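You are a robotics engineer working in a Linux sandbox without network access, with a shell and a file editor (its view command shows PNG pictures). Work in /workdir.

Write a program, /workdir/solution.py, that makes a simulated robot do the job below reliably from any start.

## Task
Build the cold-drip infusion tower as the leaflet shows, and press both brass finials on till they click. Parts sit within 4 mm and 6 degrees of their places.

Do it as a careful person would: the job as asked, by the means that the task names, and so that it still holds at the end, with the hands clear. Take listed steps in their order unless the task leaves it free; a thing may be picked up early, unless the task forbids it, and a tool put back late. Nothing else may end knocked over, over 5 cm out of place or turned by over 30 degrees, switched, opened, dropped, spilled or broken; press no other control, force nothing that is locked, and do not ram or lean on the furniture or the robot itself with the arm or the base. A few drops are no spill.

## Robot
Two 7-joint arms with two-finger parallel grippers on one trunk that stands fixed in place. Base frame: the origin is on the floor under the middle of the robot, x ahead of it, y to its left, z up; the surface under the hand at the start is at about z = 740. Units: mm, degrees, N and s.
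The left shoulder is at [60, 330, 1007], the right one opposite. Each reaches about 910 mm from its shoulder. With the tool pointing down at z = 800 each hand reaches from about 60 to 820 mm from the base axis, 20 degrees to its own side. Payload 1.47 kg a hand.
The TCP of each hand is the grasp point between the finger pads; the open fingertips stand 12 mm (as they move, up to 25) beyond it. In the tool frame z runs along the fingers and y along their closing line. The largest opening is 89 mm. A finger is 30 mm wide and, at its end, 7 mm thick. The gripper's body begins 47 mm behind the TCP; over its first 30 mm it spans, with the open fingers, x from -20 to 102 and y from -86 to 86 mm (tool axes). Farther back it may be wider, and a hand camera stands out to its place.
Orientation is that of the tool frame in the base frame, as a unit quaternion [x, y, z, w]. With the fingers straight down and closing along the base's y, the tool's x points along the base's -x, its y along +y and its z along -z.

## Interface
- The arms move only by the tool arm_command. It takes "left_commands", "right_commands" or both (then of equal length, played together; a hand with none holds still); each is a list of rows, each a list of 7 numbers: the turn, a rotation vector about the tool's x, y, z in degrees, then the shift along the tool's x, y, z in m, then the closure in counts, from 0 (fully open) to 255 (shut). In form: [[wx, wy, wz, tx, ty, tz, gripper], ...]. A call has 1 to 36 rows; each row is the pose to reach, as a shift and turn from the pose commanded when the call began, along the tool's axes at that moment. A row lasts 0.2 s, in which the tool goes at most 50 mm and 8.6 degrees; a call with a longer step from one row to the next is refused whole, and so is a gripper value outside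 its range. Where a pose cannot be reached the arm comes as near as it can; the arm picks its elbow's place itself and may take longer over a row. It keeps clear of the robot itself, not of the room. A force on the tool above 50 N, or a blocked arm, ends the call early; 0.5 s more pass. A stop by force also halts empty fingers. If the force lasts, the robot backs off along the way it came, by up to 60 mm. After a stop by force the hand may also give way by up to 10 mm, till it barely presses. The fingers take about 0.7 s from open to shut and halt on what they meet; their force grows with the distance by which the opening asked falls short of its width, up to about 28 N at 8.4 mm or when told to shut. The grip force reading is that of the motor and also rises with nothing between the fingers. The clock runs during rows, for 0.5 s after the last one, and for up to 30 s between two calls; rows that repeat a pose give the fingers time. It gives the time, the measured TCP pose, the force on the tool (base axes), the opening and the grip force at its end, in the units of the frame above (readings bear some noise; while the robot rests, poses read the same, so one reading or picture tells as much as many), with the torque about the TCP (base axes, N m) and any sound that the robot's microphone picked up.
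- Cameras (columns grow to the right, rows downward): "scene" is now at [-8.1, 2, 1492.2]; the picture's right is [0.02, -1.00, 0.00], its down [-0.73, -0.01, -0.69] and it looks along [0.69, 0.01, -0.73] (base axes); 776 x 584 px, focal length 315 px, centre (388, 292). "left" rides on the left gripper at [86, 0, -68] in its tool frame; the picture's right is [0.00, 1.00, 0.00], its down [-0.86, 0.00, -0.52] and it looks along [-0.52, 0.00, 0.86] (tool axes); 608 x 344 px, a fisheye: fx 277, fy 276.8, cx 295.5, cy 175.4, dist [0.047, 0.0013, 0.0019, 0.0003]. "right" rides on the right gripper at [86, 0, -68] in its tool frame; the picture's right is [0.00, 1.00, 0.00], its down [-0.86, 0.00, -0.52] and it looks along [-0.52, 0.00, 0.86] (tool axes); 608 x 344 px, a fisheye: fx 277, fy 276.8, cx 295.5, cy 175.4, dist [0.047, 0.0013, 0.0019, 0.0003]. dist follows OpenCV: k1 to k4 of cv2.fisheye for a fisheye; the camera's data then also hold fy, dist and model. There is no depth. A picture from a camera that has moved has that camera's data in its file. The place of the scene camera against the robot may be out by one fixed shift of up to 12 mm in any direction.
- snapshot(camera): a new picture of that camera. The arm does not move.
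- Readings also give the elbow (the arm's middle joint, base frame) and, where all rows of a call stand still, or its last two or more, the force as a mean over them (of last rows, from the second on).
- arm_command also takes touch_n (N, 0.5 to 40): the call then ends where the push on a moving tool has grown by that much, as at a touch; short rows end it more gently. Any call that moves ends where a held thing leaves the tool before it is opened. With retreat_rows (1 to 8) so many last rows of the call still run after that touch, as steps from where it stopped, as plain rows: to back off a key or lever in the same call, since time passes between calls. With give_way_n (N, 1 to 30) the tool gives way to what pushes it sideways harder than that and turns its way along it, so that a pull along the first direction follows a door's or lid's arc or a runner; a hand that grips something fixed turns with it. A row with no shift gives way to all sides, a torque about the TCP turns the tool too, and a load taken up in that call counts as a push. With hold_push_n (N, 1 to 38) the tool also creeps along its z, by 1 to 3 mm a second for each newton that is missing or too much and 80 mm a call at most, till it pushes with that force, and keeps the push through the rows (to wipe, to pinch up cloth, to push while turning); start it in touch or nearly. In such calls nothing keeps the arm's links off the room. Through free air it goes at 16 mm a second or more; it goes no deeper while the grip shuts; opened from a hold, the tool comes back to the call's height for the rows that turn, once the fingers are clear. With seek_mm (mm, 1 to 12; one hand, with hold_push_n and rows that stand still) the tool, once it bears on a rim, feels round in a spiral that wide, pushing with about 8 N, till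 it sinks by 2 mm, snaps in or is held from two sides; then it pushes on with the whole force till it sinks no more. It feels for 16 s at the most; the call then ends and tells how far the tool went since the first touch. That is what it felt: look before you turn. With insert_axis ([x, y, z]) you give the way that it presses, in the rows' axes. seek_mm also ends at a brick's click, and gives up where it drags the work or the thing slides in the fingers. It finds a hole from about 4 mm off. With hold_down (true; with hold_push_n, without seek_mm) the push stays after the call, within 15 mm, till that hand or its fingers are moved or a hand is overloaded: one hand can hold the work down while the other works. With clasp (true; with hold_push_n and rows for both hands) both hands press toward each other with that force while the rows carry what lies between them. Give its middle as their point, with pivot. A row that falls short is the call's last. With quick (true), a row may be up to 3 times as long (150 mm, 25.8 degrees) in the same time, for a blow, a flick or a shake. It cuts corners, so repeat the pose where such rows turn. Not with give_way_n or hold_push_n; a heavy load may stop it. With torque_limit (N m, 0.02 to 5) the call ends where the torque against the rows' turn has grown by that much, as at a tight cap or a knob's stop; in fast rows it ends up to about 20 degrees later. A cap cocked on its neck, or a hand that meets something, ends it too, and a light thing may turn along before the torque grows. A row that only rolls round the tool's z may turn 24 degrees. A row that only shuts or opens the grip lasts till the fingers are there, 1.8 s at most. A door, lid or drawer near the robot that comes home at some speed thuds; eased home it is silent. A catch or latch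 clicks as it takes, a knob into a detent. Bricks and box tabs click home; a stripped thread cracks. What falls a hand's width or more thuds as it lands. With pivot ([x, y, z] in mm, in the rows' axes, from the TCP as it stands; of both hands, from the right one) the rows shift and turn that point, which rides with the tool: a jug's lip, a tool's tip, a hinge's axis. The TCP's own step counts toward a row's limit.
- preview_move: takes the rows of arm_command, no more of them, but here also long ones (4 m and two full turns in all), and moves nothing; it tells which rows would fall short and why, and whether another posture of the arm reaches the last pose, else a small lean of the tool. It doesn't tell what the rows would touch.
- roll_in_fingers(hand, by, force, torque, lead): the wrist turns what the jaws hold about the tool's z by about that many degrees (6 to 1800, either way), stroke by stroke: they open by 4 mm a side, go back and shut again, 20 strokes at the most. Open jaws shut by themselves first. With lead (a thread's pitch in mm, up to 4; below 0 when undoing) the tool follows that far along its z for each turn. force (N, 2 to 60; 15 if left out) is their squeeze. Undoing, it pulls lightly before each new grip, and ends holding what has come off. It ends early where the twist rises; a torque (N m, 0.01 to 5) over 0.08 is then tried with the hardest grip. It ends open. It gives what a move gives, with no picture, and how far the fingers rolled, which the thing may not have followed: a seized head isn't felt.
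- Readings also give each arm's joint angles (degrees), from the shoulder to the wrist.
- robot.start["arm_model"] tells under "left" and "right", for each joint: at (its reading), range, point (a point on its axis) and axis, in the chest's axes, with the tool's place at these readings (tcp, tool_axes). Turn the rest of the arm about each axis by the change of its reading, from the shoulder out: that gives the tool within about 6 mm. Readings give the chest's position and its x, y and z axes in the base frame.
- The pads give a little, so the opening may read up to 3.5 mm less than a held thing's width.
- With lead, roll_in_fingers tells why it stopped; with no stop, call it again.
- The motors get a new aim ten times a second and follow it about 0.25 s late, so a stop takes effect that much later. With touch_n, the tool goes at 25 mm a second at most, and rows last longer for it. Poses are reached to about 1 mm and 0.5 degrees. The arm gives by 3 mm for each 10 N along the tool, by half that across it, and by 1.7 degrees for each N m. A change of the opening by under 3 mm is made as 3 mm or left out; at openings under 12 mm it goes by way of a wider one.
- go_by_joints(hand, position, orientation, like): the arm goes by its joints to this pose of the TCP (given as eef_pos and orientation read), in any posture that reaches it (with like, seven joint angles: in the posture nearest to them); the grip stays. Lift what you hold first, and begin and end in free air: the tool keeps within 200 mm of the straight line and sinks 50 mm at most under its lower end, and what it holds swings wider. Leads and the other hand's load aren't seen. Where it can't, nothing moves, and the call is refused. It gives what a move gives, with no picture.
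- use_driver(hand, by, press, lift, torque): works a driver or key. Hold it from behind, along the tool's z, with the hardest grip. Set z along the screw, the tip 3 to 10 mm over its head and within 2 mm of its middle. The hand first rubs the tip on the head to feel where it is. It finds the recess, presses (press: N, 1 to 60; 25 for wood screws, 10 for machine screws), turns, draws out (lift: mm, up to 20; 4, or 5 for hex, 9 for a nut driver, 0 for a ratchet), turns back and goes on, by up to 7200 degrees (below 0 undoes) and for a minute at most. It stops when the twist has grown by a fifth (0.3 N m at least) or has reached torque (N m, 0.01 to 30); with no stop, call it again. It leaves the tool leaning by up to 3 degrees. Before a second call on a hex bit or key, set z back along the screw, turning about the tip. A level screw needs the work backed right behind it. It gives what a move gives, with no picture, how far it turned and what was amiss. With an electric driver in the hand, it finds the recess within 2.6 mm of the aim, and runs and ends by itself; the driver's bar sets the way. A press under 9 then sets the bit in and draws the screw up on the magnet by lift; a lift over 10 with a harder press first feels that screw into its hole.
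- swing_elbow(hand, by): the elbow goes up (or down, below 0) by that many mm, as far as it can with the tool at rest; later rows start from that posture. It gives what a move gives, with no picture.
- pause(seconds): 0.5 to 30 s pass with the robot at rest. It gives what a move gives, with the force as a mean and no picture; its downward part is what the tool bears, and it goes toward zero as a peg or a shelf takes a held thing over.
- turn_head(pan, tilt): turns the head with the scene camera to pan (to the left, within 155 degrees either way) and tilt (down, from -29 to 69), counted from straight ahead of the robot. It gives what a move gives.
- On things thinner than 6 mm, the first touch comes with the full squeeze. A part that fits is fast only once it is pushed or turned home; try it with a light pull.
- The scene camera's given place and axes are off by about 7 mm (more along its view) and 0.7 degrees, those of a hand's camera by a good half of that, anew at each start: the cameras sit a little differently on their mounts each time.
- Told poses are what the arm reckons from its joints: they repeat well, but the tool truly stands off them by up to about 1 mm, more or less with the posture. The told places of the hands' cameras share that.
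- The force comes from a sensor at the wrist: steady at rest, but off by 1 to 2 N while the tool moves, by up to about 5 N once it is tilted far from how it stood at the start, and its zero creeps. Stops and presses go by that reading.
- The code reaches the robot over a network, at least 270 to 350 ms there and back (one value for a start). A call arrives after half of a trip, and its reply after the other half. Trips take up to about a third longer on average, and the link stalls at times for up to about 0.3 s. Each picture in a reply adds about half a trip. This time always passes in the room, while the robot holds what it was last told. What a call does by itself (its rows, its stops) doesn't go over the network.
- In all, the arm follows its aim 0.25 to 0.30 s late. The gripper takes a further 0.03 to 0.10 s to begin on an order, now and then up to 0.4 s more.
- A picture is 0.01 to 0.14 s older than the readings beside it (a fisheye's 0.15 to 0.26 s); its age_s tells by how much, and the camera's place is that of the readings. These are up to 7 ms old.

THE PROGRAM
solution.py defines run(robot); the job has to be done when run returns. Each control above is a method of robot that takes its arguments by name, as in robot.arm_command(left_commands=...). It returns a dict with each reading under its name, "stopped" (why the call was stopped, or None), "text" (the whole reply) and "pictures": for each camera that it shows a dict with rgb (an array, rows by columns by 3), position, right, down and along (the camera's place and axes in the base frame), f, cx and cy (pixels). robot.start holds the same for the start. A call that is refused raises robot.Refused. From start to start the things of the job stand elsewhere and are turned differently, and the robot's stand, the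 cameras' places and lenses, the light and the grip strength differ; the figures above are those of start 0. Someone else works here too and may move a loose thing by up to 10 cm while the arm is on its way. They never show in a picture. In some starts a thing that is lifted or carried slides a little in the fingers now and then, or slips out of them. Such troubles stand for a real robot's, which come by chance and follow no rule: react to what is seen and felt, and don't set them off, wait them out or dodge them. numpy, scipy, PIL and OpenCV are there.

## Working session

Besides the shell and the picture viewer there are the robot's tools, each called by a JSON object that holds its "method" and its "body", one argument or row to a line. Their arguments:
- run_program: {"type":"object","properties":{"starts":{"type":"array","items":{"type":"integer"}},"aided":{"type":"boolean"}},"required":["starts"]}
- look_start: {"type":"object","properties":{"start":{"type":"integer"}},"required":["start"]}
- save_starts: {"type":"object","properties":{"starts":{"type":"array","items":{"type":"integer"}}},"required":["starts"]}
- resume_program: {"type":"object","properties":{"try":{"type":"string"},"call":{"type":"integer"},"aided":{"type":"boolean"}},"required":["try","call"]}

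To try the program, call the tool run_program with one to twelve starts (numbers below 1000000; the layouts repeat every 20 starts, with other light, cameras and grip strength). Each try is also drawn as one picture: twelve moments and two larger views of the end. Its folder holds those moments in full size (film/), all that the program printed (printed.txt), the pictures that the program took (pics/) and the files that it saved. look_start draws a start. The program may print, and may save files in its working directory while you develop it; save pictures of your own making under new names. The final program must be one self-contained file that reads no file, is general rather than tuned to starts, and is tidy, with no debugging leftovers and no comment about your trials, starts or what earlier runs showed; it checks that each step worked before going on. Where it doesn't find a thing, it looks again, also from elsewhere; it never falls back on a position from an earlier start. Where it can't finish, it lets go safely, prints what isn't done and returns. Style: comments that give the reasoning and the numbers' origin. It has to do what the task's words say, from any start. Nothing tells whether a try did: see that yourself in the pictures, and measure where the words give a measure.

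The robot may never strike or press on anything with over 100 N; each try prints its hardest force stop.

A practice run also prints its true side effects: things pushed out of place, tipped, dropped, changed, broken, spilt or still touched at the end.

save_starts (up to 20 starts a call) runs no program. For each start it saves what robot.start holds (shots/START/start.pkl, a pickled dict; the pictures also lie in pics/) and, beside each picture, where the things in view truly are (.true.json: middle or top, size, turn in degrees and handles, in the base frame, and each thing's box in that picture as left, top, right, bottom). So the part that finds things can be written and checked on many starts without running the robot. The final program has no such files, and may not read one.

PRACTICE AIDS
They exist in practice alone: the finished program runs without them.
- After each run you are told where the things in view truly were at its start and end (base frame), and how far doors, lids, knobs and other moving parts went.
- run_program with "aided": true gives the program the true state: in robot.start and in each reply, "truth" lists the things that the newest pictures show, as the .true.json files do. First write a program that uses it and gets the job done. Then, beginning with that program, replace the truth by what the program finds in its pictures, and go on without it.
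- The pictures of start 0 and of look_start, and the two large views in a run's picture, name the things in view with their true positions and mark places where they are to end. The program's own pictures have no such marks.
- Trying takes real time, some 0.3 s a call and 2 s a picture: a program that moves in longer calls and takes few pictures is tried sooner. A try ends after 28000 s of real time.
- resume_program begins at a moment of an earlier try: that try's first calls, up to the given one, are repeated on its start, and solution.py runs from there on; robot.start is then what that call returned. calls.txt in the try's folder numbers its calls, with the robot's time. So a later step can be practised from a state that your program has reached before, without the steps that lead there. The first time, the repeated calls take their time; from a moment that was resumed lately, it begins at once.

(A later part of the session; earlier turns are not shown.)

```bash
cd /workdir && cat src/a_base.py src/b_arm.py
```

```text
"""Builds the cold-drip infusion tower.

The hand cameras survey the table and are calibrated on the tower's base. Each
part is then found by its colours, measured by its edges, picked up with a grasp
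that suits both ends of its way, measured again in the fingers, set down by feel
and checked. Units: mm, degrees, N. Poses are 4x4 matrices in the base frame.
"""
import copy
import itertools
from collections import namedtuple

import cv2
import numpy as np
from scipy import ndimage
from scipy.sparse.csgraph import dijkstra
from scipy.spatial import cKDTree
from scipy.spatial.transform import Rotation

TABLE = 740.0  # height of the work surface, from the task
X, Y, Z = np.eye(3)
SIDE = {"left": 1, "right": -1}  # sign of y on each hand's own side


class Trouble(Exception):
    """A step went wrong in a way that a new look and a new attempt may mend."""


# ------------------------------------------------------------------ geometry

def shift(vector):
    pose = np.eye(4)
    pose[:3, 3] = vector
    return pose


def turn(vector):
    """Rotation about the origin by a rotation vector in degrees."""
    pose = np.eye(4)
    pose[:3, :3] = cv2.Rodrigues(np.radians(np.asarray(vector, float)))[0]
    return pose


def apply(pose, points):
    """Points carried by a pose; a stack of poses gives a stack of point sets."""
    return points @ np.swapaxes(pose[..., :3, :3], -1, -2) + pose[..., None, :3, 3]


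def inverse(pose):
    return np.linalg.inv(pose)


def norm(vectors):
    return np.linalg.norm(vectors, axis=-1)


def unit(vectors):
    return vectors / np.maximum(norm(vectors), 1e-9)[..., None]


def angle(a, b):
    return np.degrees(np.arccos(np.clip(np.sum(unit(a) * unit(b), axis=-1), -1, 1)))


def difference(a, b):
    """Pose b as seen from pose a: rotation vector in degrees, and shift."""
    step = inverse(a) @ b
    return Rotation.from_matrix(step[..., :3, :3]).as_rotvec(degrees=True), step[..., :3, 3]


def tool_pose(position, yaw, tilt=0.0):
    """Fingers down with the camera towards `yaw`, their tips swung `tilt` to that side."""
    return shift(position) @ turn(yaw * Z) @ turn(-tilt * Y) @ turn(180 * X)


def thin_out(points, cell):
    """Indices of one point in each cube of the given size."""
    return np.unique(np.round(points / cell), axis=0, return_index=True)[1]


def upright_along(axis):
    """The least rotation that takes the z axis to the given direction."""
    return turn(unit(np.cross(Z, axis) + 1e-8 * X) * angle(Z, axis))


# ------------------------------------------------------------------ the arms

def fingertip(width):
    """How far the fingertips stand beyond the TCP.

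    The fingers swing on 55 mm links; this gives the task's 12 mm when they are
    open and about 25 mm when they are nearly shut.
    """
    return np.sqrt(55 ** 2 - (width / 2 - 9) ** 2) - 30


def hand_spheres(width):
    """Spheres (x, y, z, radius) in the tool frame that cover a hand at this opening."""
    tip, half = fingertip(width), width / 2
    # A finger is 30 wide, 7 thick at its end and 13.5 behind that; its links bulge 41 out.
    finger = [(x, half + 3.5, tip - 3.5, 4) for x in (-11.5, -4, 4, 11.5)]
    finger += [(x, half + 7, tip - back, 7) for x in (-9, 0, 9) for back in (14, 25, 36)]
    finger += [(x, half + out, tip - back, r) for x in (-6, 6) for out, back, r in ((14, 48, 14), (26, 64, 16))]
    finger += [(0, half / 2 + 26, -72, 22)]
    body = [(0, -22, -72, 25), (0, 0, -72, 25), (0, 22, -72, 25), (0, -12, -108, 39), (0, 12, -108, 39),
            (0, 0, -145, 45), (0, 0, -190, 50), (97, 0, -68, 31), (62, 0, -98, 24)]
    return np.array([(x, s * y, z, r) for x, y, z, r in finger for s in (1, -1)] + body)


class Arm:
    """One arm: its kinematics, from the robot's own model, and its movements."""

    # Joint bounds for planning. The third joint is held so that the elbow leans a little
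    # inwards, away from any wall. The others stay clear of their stops, and of the straight
    # elbow and wrist, where rows could only be followed by a swing of the elbow.
    LOW = np.array([-120, -75, 10, 38, -140, 8, -160])
    HIGH = np.array([120, 100, 10, 165, 140, 150, 160])

    def __init__(self, robot, name):
        self.robot, self.name = robot, name
        self.reading = robot.start
        self.closure = 0
        self.load = None  # the part in the fingers,
        self.hold, self.grip = None, None  # how it is held, and its pose in the tool frame
        self.pulled = None  # the way in which its weight pulled when it was lifted, in the tool frame
        self.bumped = False  # whether it has met something since then
        self.clicks = 0  # how many have been heard during this arm's moves
        self.doubts = []  # postures at which something went wrong, to be shunned in the next attempt
        model = robot.start["arm_model"][name]
        chest = shift(robot.start["chest position"])
        chest[:3, :3] = np.transpose(robot.start["chest axes"])
        self.zero = np.array(model["at"], float)
        self.pivots = apply(chest, np.array(model["point"], float))
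        self.axes = unit(np.array(model["axis"]) @ chest[:3, :3].T)
        tool = shift(model["tcp"])
        tool[:3, :3] = Rotation.from_matrix(np.transpose(model["tool_axes"])).as_matrix()
        self.tool = chest @ tool

    def read(self, what):
        return np.array(self.reading[f"{self.name}_{what}"], float)

    @property
    def pose(self):
        pose = shift(self.read("eef_pos"))
        pose[:3, :3] = Rotation.from_quat(self.read("orientation")).as_matrix()
        return pose

    @property
    def joints(self):
        return self.read("joint angles")

    @property
    def width(self):
        return float(self.read("width"))

    def forward(self, joints):
        """Tool poses, and each joint's pivot and axis, for rows of joint angles."""
        angles = np.radians(np.atleast_2d(joints) - self.zero)
        chain = np.tile(np.eye(4), (len(angles), 1, 1))
        pivots, axes = [], []
        for pivot, axis, a in zip(self.pivots, self.axes, angles.T):
            pivots.append(chain[:, :3, :3] @ pivot + chain[:, :3, 3])
            axes.append(chain[:, :3, :3] @ axis)
            cross = np.zeros((4, 4))
            cross[:3, :3] = np.cross(np.eye(3), axis)
            cross[:3, 3] = np.cross(pivot, axis)
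            chain = chain @ (np.eye(4) + np.sin(a)[:, None, None] * cross
                             + (1 - np.cos(a))[:, None, None] * (cross @ cross))
        return chain @ self.tool, np.stack(pivots, 1), np.stack(axes, 1)

    def solve(self, poses, seeds=None):
        """Joint angles for a stack of tool poses, and which of them are reached."""
        if seeds is None:
            # Arm turned towards the wrist, and the hand rolled to its heading.
            wrist = poses[:, :3, 3] - 200 * poses[:, :3, 2] - self.pivots[0]
            azimuth = np.degrees(np.arctan2(wrist[:, 1], wrist[:, 0]))
            heading = np.degrees(np.arctan2(poses[:, 1, 0] + poses[:, 0, 1], poses[:, 0, 0] - poses[:, 1, 1]))
            sign = np.sign(self.axes[0, 2])
            seeds = np.tile([0.0, 5, 0, 105, 0, 70, 0], (len(poses), 1))
            seeds[:, 0] = sign * azimuth
            seeds[:, 6] = sign * ((azimuth - heading + 180) % 360 - 180)
        joints = np.clip(np.broadcast_to(seeds, (len(poses), 7)), self.LOW, self.HIGH)
        miss = np.full(len(poses), np.inf)
        for _ in range(40):
            busy = miss > 0.2
            if not busy.any():
                break
            tool, pivots, axes = self.forward(joints[busy])
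            spin = Rotation.from_matrix(poses[busy, :3, :3] @ np.swapaxes(tool[:, :3, :3], 1, 2))
            # A turn counts as the shift that it gives at the end of a 200 mm lever.
            error = np.hstack([poses[busy, :3, 3] - tool[:, :3, 3], 200 * spin.as_rotvec()])
            rates = np.concatenate([np.cross(axes, tool[:, None, :3, 3] - pivots), 200 * axes], 2)
            rates[:, 2] = 0
            damped = np.swapaxes(rates, 1, 2) @ rates + 60 * np.eye(6)
            step = np.degrees(rates @ np.linalg.solve(damped, error[..., None]))[..., 0]
            step *= 25 / np.maximum(abs(step).max(1, keepdims=True), 25)
            joints[busy] = np.clip(joints[busy] + step, self.LOW, self.HIGH)
            miss[busy] = norm(error)
        return joints, miss < 1

    def link_spheres(self, joints):
        """Centres and radii of spheres round the wrist, the forearm and the elbow.

        The joint housings stand out sideways, 115 mm at the elbow.
        """
        tool, pivots, _ = self.forward(joints)
        elbow, wrist = pivots[:, 3], pivots[:, 5]
        centres = [tool[:, :3, 3] - 240 * tool[:, :3, 2]]
        centres += [wrist + (elbow - wrist) * k for k in (0, 0.25, 0.5, 0.75, 1)]
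        return np.stack(centres, 1), np.array([65.0, 75, 75, 85, 105, 120])

    def take(self, reply, touch=False):
        """Keeps a call's readings, and returns whether it ended at a touch that was asked for."""
        self.reading = reply
        sounds = reply["text"].partition("heard")[2].partition("\n")[0]
        self.clicks += "snap" in sounds or "click" in sounds
        if self.load and self.width < 3:
            name, self.load.pose, self.load = self.load.shape.name, None, None
            raise Trouble(f"the {name} has slipped out of the fingers")
        self.bumped |= bool(reply["stopped"])
        if reply["stopped"] and not touch:
            if self.load:
                self.take(self.robot.pause(seconds=1), touch=True)  # if the load is gone, the fingers shut meanwhile
            raise Trouble(f"the {self.name} arm was {reply['stopped']}")
        return bool(reply["stopped"])

    def command(self, poses, **options):
        """Sends tool poses as rows."""
        turns, shifts = difference(self.pose, np.array(poses))
        rows = [[*w, *(t / 1000), self.closure] for w, t in zip(turns.tolist(), shifts)]
        return self.take(self.robot.arm_command(**{f"{self.name}_commands": rows}, **options), "touch_n" in options)

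    def line(self, goal, step=12.0, **options):
        """Moves straight to a pose, `step` mm a row, and lets the tool settle there."""
        start = self.pose
        spin, move = difference(start, goal)
        count = int(min(33, np.ceil(max(norm(move) / step, norm(spin) / 5, 1e-6))))
        poses = [start @ shift(move * k) @ turn(spin * k) for k in np.arange(1, count + 1) / count]
        return self.command(poses + [goal], **options)

    def swing(self, joints, pose=None, splits=3):
        """Goes to a posture by the joints, each turning evenly from where it stands."""
        poses = self.forward(np.linspace(self.joints, joints, 20))[0]
        pose, points = poses[-1] if pose is None else pose, poses[:, :3, 3]
        # The robot refuses a move that bows out by 200 mm or dips by 50; its halves do less.
        bow = norm(np.cross(points - points[0], unit(points[-1] - points[0]))).max()
        dip = points[[0, -1], 2].min() - points[:, 2].min()
        halve = splits and (bow > 160 or dip > 35)
        try:
            if not halve:
                self.take(self.robot.go_by_joints(
                    hand=self.name, position=pose[:3, 3].tolist(), like=joints.tolist(),
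                    orientation=Rotation.from_matrix(pose[:3, :3]).as_quat().tolist()))
        except self.robot.Refused:
            halve = splits > 0
            if not halve:
                self.line(pose)  # rows may pass nearer to the robot itself, and so short a piece is almost straight
        if halve:
            self.swing((self.joints + joints) / 2, None, splits - 1)
            self.swing(joints, pose, splits - 1)
        if norm(self.pose[:3, 3] - pose[:3, 3]) > 10:
            raise Trouble(f"the {self.name} arm did not arrive")

    def set_width(self, width):
        """Opens or shuts the fingers; the 255 counts span the 89 mm evenly."""
        self.closure = int(np.clip(round((89 - width) / 89 * 255), 0, 255))
        self.command([self.pose] * 3)
```

```bash
cd /workdir && cat src/c_shapes.py src/d_view.py
```

```text
# ------------------------------------------------------------------ the parts' shapes
# Each shape is a few simple pieces round the z axis, with z = 0 at its foot. A piece
# tells what lies inside it, which edges it shows to an eye, and points on its skin.

def ring(radius, z, spacing):
    """Points on a circle round the z axis, and their tangents."""
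    a = np.linspace(0, 2 * np.pi, max(8, int(2 * np.pi * radius / spacing)), endpoint=False)
    return (np.column_stack([radius * np.cos(a), radius * np.sin(a), np.full(len(a), z)]),
            np.column_stack([-np.sin(a), np.cos(a), 0 * a]))


class Round:
    """A cylinder, cone or tube from height z0 to z1."""

    def __init__(self, material, z0, z1, r0, r1=None, bore=0.0, rims=(0, 1)):
        self.material, self.bore, self.rims = material, bore, rims
        self.z, self.r = (z0, z1), (r0, r0 if r1 is None else r1)

    def depth(self, points):
        radius, z = np.hypot(points[..., 0], points[..., 1]), points[..., 2]
        depth = np.minimum(np.interp(z, self.z, self.r) - radius, np.minimum(z - self.z[0], self.z[1] - z))
        return np.minimum(depth, radius - self.bore) if self.bore else depth

    def edges(self, eye, spacing):
        edges, slope = [], (self.r[1] - self.r[0]) / (self.z[1] - self.z[0])
        for end, radius in [(end, r) for end in self.rims for r in (self.r[end], self.bore) if r]:
            points, tangents = ring(radius, self.z[end], spacing)
            # Of a rim that is seen through glass, only the near side shows.
            shown = np.sum((unit(points * [1, 1, 0]) - slope * Z) * (eye - points), axis=1) > 0
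            shown |= self.material != "glass" or (eye[2] > self.z[end]) == end
            edges.append((points[shown], tangents[shown]))
        # The two lines along which the sight grazes the side.
        graze = (self.r[0] + slope * (eye[2] - self.z[0])) / max(np.hypot(eye[0], eye[1]), 1e-6)
        if abs(graze) < 1:
            z = np.arange(self.z[0] + spacing / 2, self.z[1], spacing)
            for a in np.arctan2(eye[1], eye[0]) + np.arccos(graze) * np.array([1, -1]):
                out = np.array([np.cos(a), np.sin(a), 0])
                edges.append((np.outer(np.interp(z, self.z, self.r), out) + np.outer(z, Z),
                              np.tile(unit(slope * out + Z), (len(z), 1))))
        return edges

    def skin(self):
        heights = np.linspace(*self.z, int((self.z[1] - self.z[0]) / 4) + 2)
        rings = [(np.interp(z, self.z, self.r), z) for z in heights]
        if self.material != "glass":
            rings += [(r, z) for z, top in zip(self.z, self.r) for r in np.arange(top - 3, self.bore, -4)]
        return np.vstack([ring(r, z, 4)[0] for r, z in rings])


class Ball:
    def __init__(self, material, z, radius):
        self.material, self.centre, self.radius = material, z * Z, radius

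    def depth(self, points):
        return self.radius - norm(points - self.centre)

    def edges(self, eye, spacing):
        sight = eye - self.centre
        ahead = self.radius ** 2 / norm(sight)
        points, tangents = ring(np.sqrt(max(self.radius ** 2 - ahead ** 2, 1)), ahead, spacing)
        facing = upright_along(sight)[:3, :3]
        return [(points @ facing.T + self.centre, tangents @ facing.T)]

    def skin(self):
        return np.vstack([ring(self.radius * np.sin(a), self.radius * np.cos(a), 4)[0]
                          for a in np.linspace(0.2, np.pi - 0.2, 9)]) + self.centre


class Plate:
    """A flat piece; `inside` gives how far points (x, y) lie within its outline."""

    def __init__(self, material, thickness, inside, rims=(0, 1)):
        self.material, self.thickness, self.inside, self.rims = material, thickness, inside, rims
        grid = np.mgrid[-110.1:110:0.5, -70.1:70:0.5].reshape(2, -1).T
        near = grid[abs(inside(grid)) < 0.25]
        inward = np.column_stack([inside(near + d) - inside(near - d) for d in np.eye(2) / 100])
        self.outline = np.pad(near - unit(inward) * inside(near)[:, None], ((0, 0), (0, 1)))
        self.tangents = np.cross(Z, np.pad(unit(inward), ((0, 0), (0, 1))))

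    def depth(self, points):
        return np.minimum(self.inside(points[..., :2]), np.minimum(points[..., 2], self.thickness - points[..., 2]))

    def edges(self, eye, spacing):
        some = thin_out(self.outline, spacing)
        return [(self.outline[some] + end * self.thickness * Z, self.tangents[some]) for end in self.rims]

    def skin(self):
        face = np.mgrid[-110:110:4.0, -70:70:4.0, 0:1].reshape(3, -1).T
        face = face[self.inside(face[:, :2]) > 0]
        rim = self.outline[thin_out(self.outline, 4)]
        return np.vstack([face, face + self.thickness * Z] + [rim + z * Z for z in np.linspace(0, self.thickness, 4)])


POST_PITCH = 64.0  # from the tower's middle to each post


def slab(xy, length, width, corner):
    beyond = abs(xy) - [length / 2 - corner, width / 2 - corner]
    return corner - norm(np.maximum(beyond, 0)) - np.minimum(beyond.max(-1), 0)


def holes(xy, middle, post):
    return np.minimum(norm(xy) - middle, norm(abs(xy) - [POST_PITCH, 0]) - post)


class Shape:
    """`racked` is the foot's height in its holder; `tilts` are the ways it can lie on the table."""

    def __init__(self, name, pieces, tilts=(0,), racked=None):
        self.name, self.pieces, self.tilts, self.racked = name, pieces, tilts, racked
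        skins = [piece.skin() for piece in pieces]
        self.skin = np.vstack(skins)
        self.materials = np.concatenate([[p.material] * len(s) for p, s in zip(pieces, skins)])
        self.height = self.skin[:, 2].max()
        self.centre = self.height / 2 * Z
        self.size = norm(self.skin - self.centre).max()
        self.flat = isinstance(pieces[0], Plate)
        self.glassy = "glass" in self.materials
        box = np.mgrid[tuple(slice(low, high, 3.5) for low, high in zip(self.skin.min(0), self.skin.max(0)))]
        self.core = box.reshape(3, -1).T[self.depth(box.reshape(3, -1).T) > 1]

    def resting_poses(self, astray=False):
        """Each way it can rest, with its centre over the origin.

        A part that has gone astray leans on something, or lies on the base or a holder.
        """
        poses = [] if self.racked is None or astray else [shift((TABLE + self.racked) * Z)]
        ways = [(tilt, 28 * astray) for tilt in self.tilts]
        if astray:
            ways += [(tilt, 0) for tilt in ((10, 20, 35) if self.flat else range(15, 180, 15))]
        for tilt, floor in ways:
            pose = turn(tilt * Y) @ shift(-self.centre)
            pose = shift((TABLE + floor - apply(pose, self.skin)[:, 2].min()) * Z) @ pose
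            # Headings lie so close that no end of it is more than about 8 mm out, nor a thin collar 3 mm.
            span = 360 if tilt % 180 else 180 if self.flat else 1
            fine = self.size > 60 or self.glassy and not astray
            poses += [turn(yaw * Z) @ pose for yaw in range(0, span, 10 if fine else 20)]
        return poses

    def depth(self, points):
        return np.max([piece.depth(points) for piece in self.pieces], axis=0)

    def hides(self, points):
        """Which points lie inside an opaque piece."""
        inside = np.zeros(points.shape[:-1], bool)
        near = norm(points - self.centre) < self.size
        for piece in self.pieces:
            if piece.material != "glass":
                inside[near] |= piece.depth(points[near]) > 0.15
        return inside


def post_head(shoulder, top):
    """A post's upper end: the collar that carries a shelf, and the chamfered pin."""
    return [Round("dark", shoulder - 16, shoulder - 12, 9.2, 10.9, rims=()),
            Round("dark", shoulder - 12, shoulder, 10.8, rims=(1,)),
            Round("brass", shoulder, top - 1.5, 6), Round("brass", top - 1.5, top, 6, 4.7, rims=(1,))]


# The sizes were measured on the parts. Rims that show no clear edge are left out.
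BASE = Shape("base", [
    Plate("red", 26, lambda xy: np.minimum(slab(xy, 190, 120, 12), holes(xy, 29.3, 6.3)), rims=(1,))])
SHELF = Shape("ring shelf", [
    Plate("red", 12, lambda xy: np.minimum(np.maximum(slab(xy, 159, 31, 15.5), 38 - norm(xy)), holes(xy, 27, 6.5)))])
LONG_POST = Shape("long post", [
    Round("brass", 0, 16, 6, rims=()), Round("dark", 16, 28, 10.8, rims=(0,)), Round("dark", 28, 32, 10.6, 9, rims=()),
    Round("dark", 32, 122, 9, rims=()), *post_head(138, 165)], tilts=(90,), racked=10)
SHORT_POST = Shape("short post", [
    Round("brass", 0, 18, 10.9), Round("dark", 18, 21, 10.8, 9, rims=()), Round("dark", 21, 56, 9, rims=()),
    *post_head(72, 95)], tilts=(0, 90), racked=14)
FINIAL = Shape("finial", [
    Round("brass", 0, 0.5, 10.7, bore=6.5, rims=(0,)), Round("brass", 0.5, 13.5, 10.7, rims=(1,)),
    Ball("brass", 21.8, 11.45)], tilts=(0, 89))
FLASK = Shape("catch flask", [
    Round("glass", 0, 1, 27, 28.2, rims=()), Round("glass", 1, 37, 28.2, rims=(0,)),
    Round("glass", 5.7, 6.7, 25.2, rims=(0,)),  # its inner floor, the brightest edge in a shadow
    Round("glass", 37, 54, 28.2, 18.8, rims=()), Round("glass", 54, 62, 18.8, rims=()),
    Round("glass", 62, 65.7, 19, 20.7, rims=(1,))], tilts=(0, 90, 180))
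CHAMBER = Shape("infusion chamber", [
    Round("glass", 0, 14, 3.5, 6, rims=()), Round("glass", 14, 96, 25.9, rims=(1,)),
    Round("brass", 72, 77, 30.5, bore=26)], tilts=(85, 98, 180), racked=20)
RESERVOIR = Shape("drip reservoir", [
    Round("valve", 0, 25.5, 5.4, rims=(1,)), Round("glass", 25.5, 89.5, 25.8, rims=(1,)),
    Round("brass", 47.3, 52.6, 30.3, bore=25.8)], tilts=(0, 77, 98, 180))
FILTER = Shape("steel filter", [
    Round("steel", 0, 5, 22), Round("steel", 5, 73, 2.1, rims=()), Round("black", 73, 84.5, 6.8),
    Round("black", 84.5, 86, 6.8, 5.3, rims=())], tilts=(0, 100))
LID = Shape("wooden lid", [
    Round("red", 0, 7, 21.5), Round("red", 7, 12, 27.3), Round("dark", 12, 25.5, 7, 9.3, rims=()),
    Round("dark", 25.5, 27.3, 9.3, 8.4, rims=(1,))], tilts=(0, 140, 180))


class Thing:
    """A part and where it is believed to be; the pose is None while it is lost."""

    def __init__(self, shape, pose=None, astray=False):
        self.shape, self.pose, self.astray = shape, pose, astray
        self.slides = 0  # how often it has slid in the fingers

    @property
    def centre(self):
        return apply(self.pose, self.shape.centre)[0]

    @property
    def top(self):
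        return apply(self.pose, self.shape.height * Z)[0]

    @property
    def skin(self):
        return apply(self.pose, self.shape.skin)

    def depth(self, points):
        return self.shape.depth(apply(inverse(self.pose), points))

    def overlaps(self, other):
        """Whether the two would have to share some room."""
        return (norm(self.centre - other.centre) < self.shape.size + other.shape.size
                and any((a.depth(apply(b.pose, b.shape.core)) > 0).mean() > 0.04 for a, b in ((self, other), (other, self))))

    @property
    def lean(self):
        return angle(self.pose[:3, 2], Z)


# ------------------------------------------------------------------ pictures

class Camera:
    """What is learnt about one hand camera: how it truly sits, and its colour cast."""

    def __init__(self):
        self.correction = np.eye(4)
        self.cast = np.zeros(2)


# Straight stretches of a wide-open finger's outline, as its own camera sees it: their ends in the tool frame.
FINGER_OUTLINE = np.array([[[-10, 44.5, 10.5], [10, 44.5, 10.5]], [[-14, 44.5, -15], [-14, 44.5, 6]],
                           [[15, 47, 10.5], [15, 50.5, 10.5]], [[15, 53, -10], [15, 53, -23]]])


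class View:
    """One picture of a hand camera, with the hand's pose and opening at the time."""

    def __init__(self, picture, camera, tool, width):
        self.picture, self.camera, self.tool = picture, camera, tool
        self.told = shift(picture["position"])
        self.told[:3, :3] = Rotation.from_matrix(
            np.column_stack([picture["right"], picture["down"], picture["along"]])).as_matrix()
        self.rgb = cv2.GaussianBlur(picture["rgb"].astype(np.float32), (0, 0), 0.7)
        # Blind are the black corners outside the lens's circle, and the hand's own fingers.
        rows, columns = np.indices(self.rgb.shape[:2])
        self.clear = (np.hypot(columns - picture["cx"], rows - picture["cy"]) < 1.14 * picture["f"]).astype(np.uint8)
        tip, half = fingertip(width), width / 2
        for side in (1, -1):
            for box in ([(-15, 15), (0, 7.5), (0, 44)], [(-15, 15), (0, 14), (7, 44)],
                        [(-15, 15), (2, 25), (36, 75)], [(-15, 15), (10, 43), (50, 85)]):
                corners = np.array([(x, side * (half + y), tip - z) for x, y, z in itertools.product(*box)])
                outline = cv2.convexHull(self.project(apply(tool, corners)).round().astype(np.int32))
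                cv2.fillConvexPoly(self.clear, outline, 0)
        self.clear = cv2.erode(self.clear, np.ones((7, 7)), borderValue=0)

    @property
    def pose(self):
        return self.told @ self.camera.correction

    @property
    def eye(self):
        return self.pose[:3, 3]

    def project(self, points):
        """Pixel of each point, by OpenCV's fisheye model."""
        pose, lens = self.pose, self.picture
        x, y, z = np.moveaxis((points - pose[:3, 3]) @ pose[:3, :3], -1, 0)
        out = np.hypot(x, y) + 1e-9
        off = np.minimum(np.arctan2(out, z), 1.5)
        scale = off * np.polyval([*lens["dist"][::-1], 1], off * off) / out
        return np.stack([lens["cx"] + lens["f"] * x * scale, lens["cy"] + lens["fy"] * y * scale], -1)

    @staticmethod
    def sample(image, pixels):
        """An image's values at an array of pixels; 0 outside."""
        # OpenCV takes neither empty nor very long rows, so they are laid out 256 to a row.
        count = pixels.size // 2
        rows = np.zeros((count // 256 + 1, 256, 2), np.float32)
        rows.reshape(-1, 2)[:count] = pixels.reshape(-1, 2)
        values = cv2.remap(image, rows, None, cv2.INTER_LINEAR).reshape(-1, *image.shape[2:])
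        return values[:count].reshape(pixels.shape[:-1] + image.shape[2:])

    def sees(self, points, things):
        """Which points are in the picture and hidden by none of these things."""
        seen = self.sample(self.clear, self.project(points)) > 0
        for thing in things:
            start = apply(inverse(thing.pose), points)
            way = unit(apply(inverse(thing.pose), self.eye) - start)
            # Only the stretch of each line of sight that passes the thing is tried.
            along = np.sum((thing.shape.centre - start) * way, axis=1)
            size = thing.shape.size
            near = seen & (along > -size) & (norm(start + along[:, None] * way - thing.shape.centre) < size)
            steps = np.maximum(along[near, None] - size, 1) + np.arange(0, 2 * size, 2.5)
            seen[near] = ~thing.shape.hides(start[near, None] + steps[..., None] * way[near, None]).any(1)
        return seen

    def model_edges(self, thing, others):
        """The thing's edges that this picture should show, in the thing's own frame."""
        eye = apply(inverse(thing.pose), self.eye)[0]
        spacing = 3 * norm(eye - thing.shape.centre) / self.picture["f"]  # three pixels
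        edges = [edge for piece in thing.shape.pieces for edge in piece.edges(eye, spacing)]
        points, tangents = map(np.vstack, zip(*edges))
        seen = self.sees(apply(thing.pose, points), [thing, *others])
        return points[seen], tangents[seen]

    def finger_edges(self):
        """Points and tangents on the outlines of both open fingers, in the base frame."""
        ends = apply(self.tool, np.vstack([FINGER_OUTLINE * [1, side, 1] for side in (1, -1)]))
        return np.vstack(np.linspace(ends[:, 0], ends[:, 1], 6)), np.tile(unit(ends[:, 1] - ends[:, 0]), (6, 1))

    def find_edges(self, points, tangents, reach):
        """Looks across each model edge for the picture's edge, within about `reach` pixels.

        Returns the normals, the offsets along them, and weights from 0 to 1.
        """
        pixels = self.project(points)
        along = unit(self.project(points + tangents) - pixels)
        normals = along[:, ::-1] * [1, -1]
        steps = np.arange(-np.ceil(2.5 * reach + 1.5), 2.5 * reach + 2.5, 0.5)
        across = pixels[:, None] + steps[:, None] * normals[:, None]
        before, on, after = (self.sample(self.rgb, across + k * along[:, None]) for k in (-1, 0, 1))
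        colour = (before + on + after) / 3
        # Contrast counts against the brightness there, so that shade makes no difference.
        level = colour.mean((1, 2))[:, None] + 25
        change = norm(colour[:, 2:] - colour[:, :-2]) / level
        lengthwise = norm(after - before)[:, 2:-2] / 2 / level
        left, middle, right = change[:, :-2], change[:, 1:-1], change[:, 2:]
        offsets = steps[2:-2] + 0.25 * (right - left) / np.maximum(2 * middle - left - right, 1e-6)
        strength = np.clip((middle - 1.5 * lengthwise - 0.02) / 0.08, 0, 1) * (middle >= left) * (middle > right)
        weights = strength * np.exp(-0.5 * (offsets / reach) ** 2)
        best = np.arange(len(points)), weights.argmax(1)
        return normals, offsets[best] * (weights[best] > 0), weights[best]

    def evidence(self, thing, reach):
        """How many of a thing's edge points the picture shows, beyond the 0.3 that chance can give."""
        points, tangents = self.model_edges(thing, [])
        if not len(points):
            return 0.0
        points = apply(thing.pose, points)
        weights = self.find_edges(points, tangents @ thing.pose[:3, :3].T, reach)[2]
        # Edges that fall together count once.
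        pixels = self.project(points)
        return np.sum((weights - 0.3) / cKDTree(pixels).query_ball_point(pixels, 2.2, return_length=True))

    def rates(self, points, normals, frame):
        """Pixels that edges move along their normals as the points turn and shift in a frame."""
        pixels = self.project(points)
        push = np.column_stack([np.sum((self.project(points + axis / 10) - pixels) * normals, 1) * 10
                                for axis in frame[:3, :3].T])
        return np.hstack([np.cross(apply(inverse(frame), points), push) * np.pi / 180, push])


def twist(values):
    """The pose for three turns (degrees) and three shifts."""
    return shift(values[3:]) @ turn(values[:3])


def fit(thing, views, spread, others=(), frame=None, reach=5.0, calibrate=False):
    """Moves a thing till its edges lie on those in the pictures; returns the share that do.

    `spread` is how far it may be off to begin with: three turns and three shifts in
    `frame`, by default level axes at its centre. With `calibrate` the views' camera is
    corrected as well; the task puts its error at some 4 mm and 0.4 degrees.
    """
    frame = shift(thing.centre) if frame is None else frame
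    local = inverse(frame) @ thing.pose
    camera = views[0].camera
    firmness = 1 / np.maximum([*spread, *([0.4] * 3 + [4] * 3 if calibrate else [])], 1e-3) ** 2
    values = np.zeros(len(firmness))
    if calibrate:
        values[6:] = np.concatenate(difference(np.eye(4), camera.correction))
    schedule = [*np.geomspace(reach, 1, 7), 1, 1]
    for count, width in enumerate(schedule):
        if count % 3 == 0:
            edges = [view.model_edges(thing, others) for view in views]
        normal, pull, found = np.diag(firmness), -firmness * values, []
        for view, (points, tangents) in zip(views, edges):
            if not len(points):
                continue
            points = apply(thing.pose, points)
            normals, offsets, weights = view.find_edges(points, tangents @ thing.pose[:3, :3].T, width)
            rates = view.rates(points, normals, shift(frame[:3, :3] @ values[3:6]) @ frame)
            if calibrate:
                rates = np.hstack([rates, -view.rates(points, normals, view.pose)])
            normal += rates.T * weights @ rates
            pull += rates.T * weights @ offsets
            found.append(weights)
        if not found:
            return 0.0
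        # From afar a camera's shift looks much like a turn; the fingers, close by, tell the two apart.
        for view in views if calibrate else ():
            points, tangents = view.finger_edges()
            normals, offsets, weights = view.find_edges(points, tangents, 1.5 * width)
            rates = -view.rates(points, normals, view.pose)
            normal[6:, 6:] += rates.T * weights @ rates
            pull[6:] += rates.T * weights @ offsets
        values += np.linalg.solve(normal, pull)
        thing.pose = frame @ twist(values[:6]) @ local
        if calibrate:
            camera.correction = twist(values[6:])
    return np.concatenate(found).mean()
```

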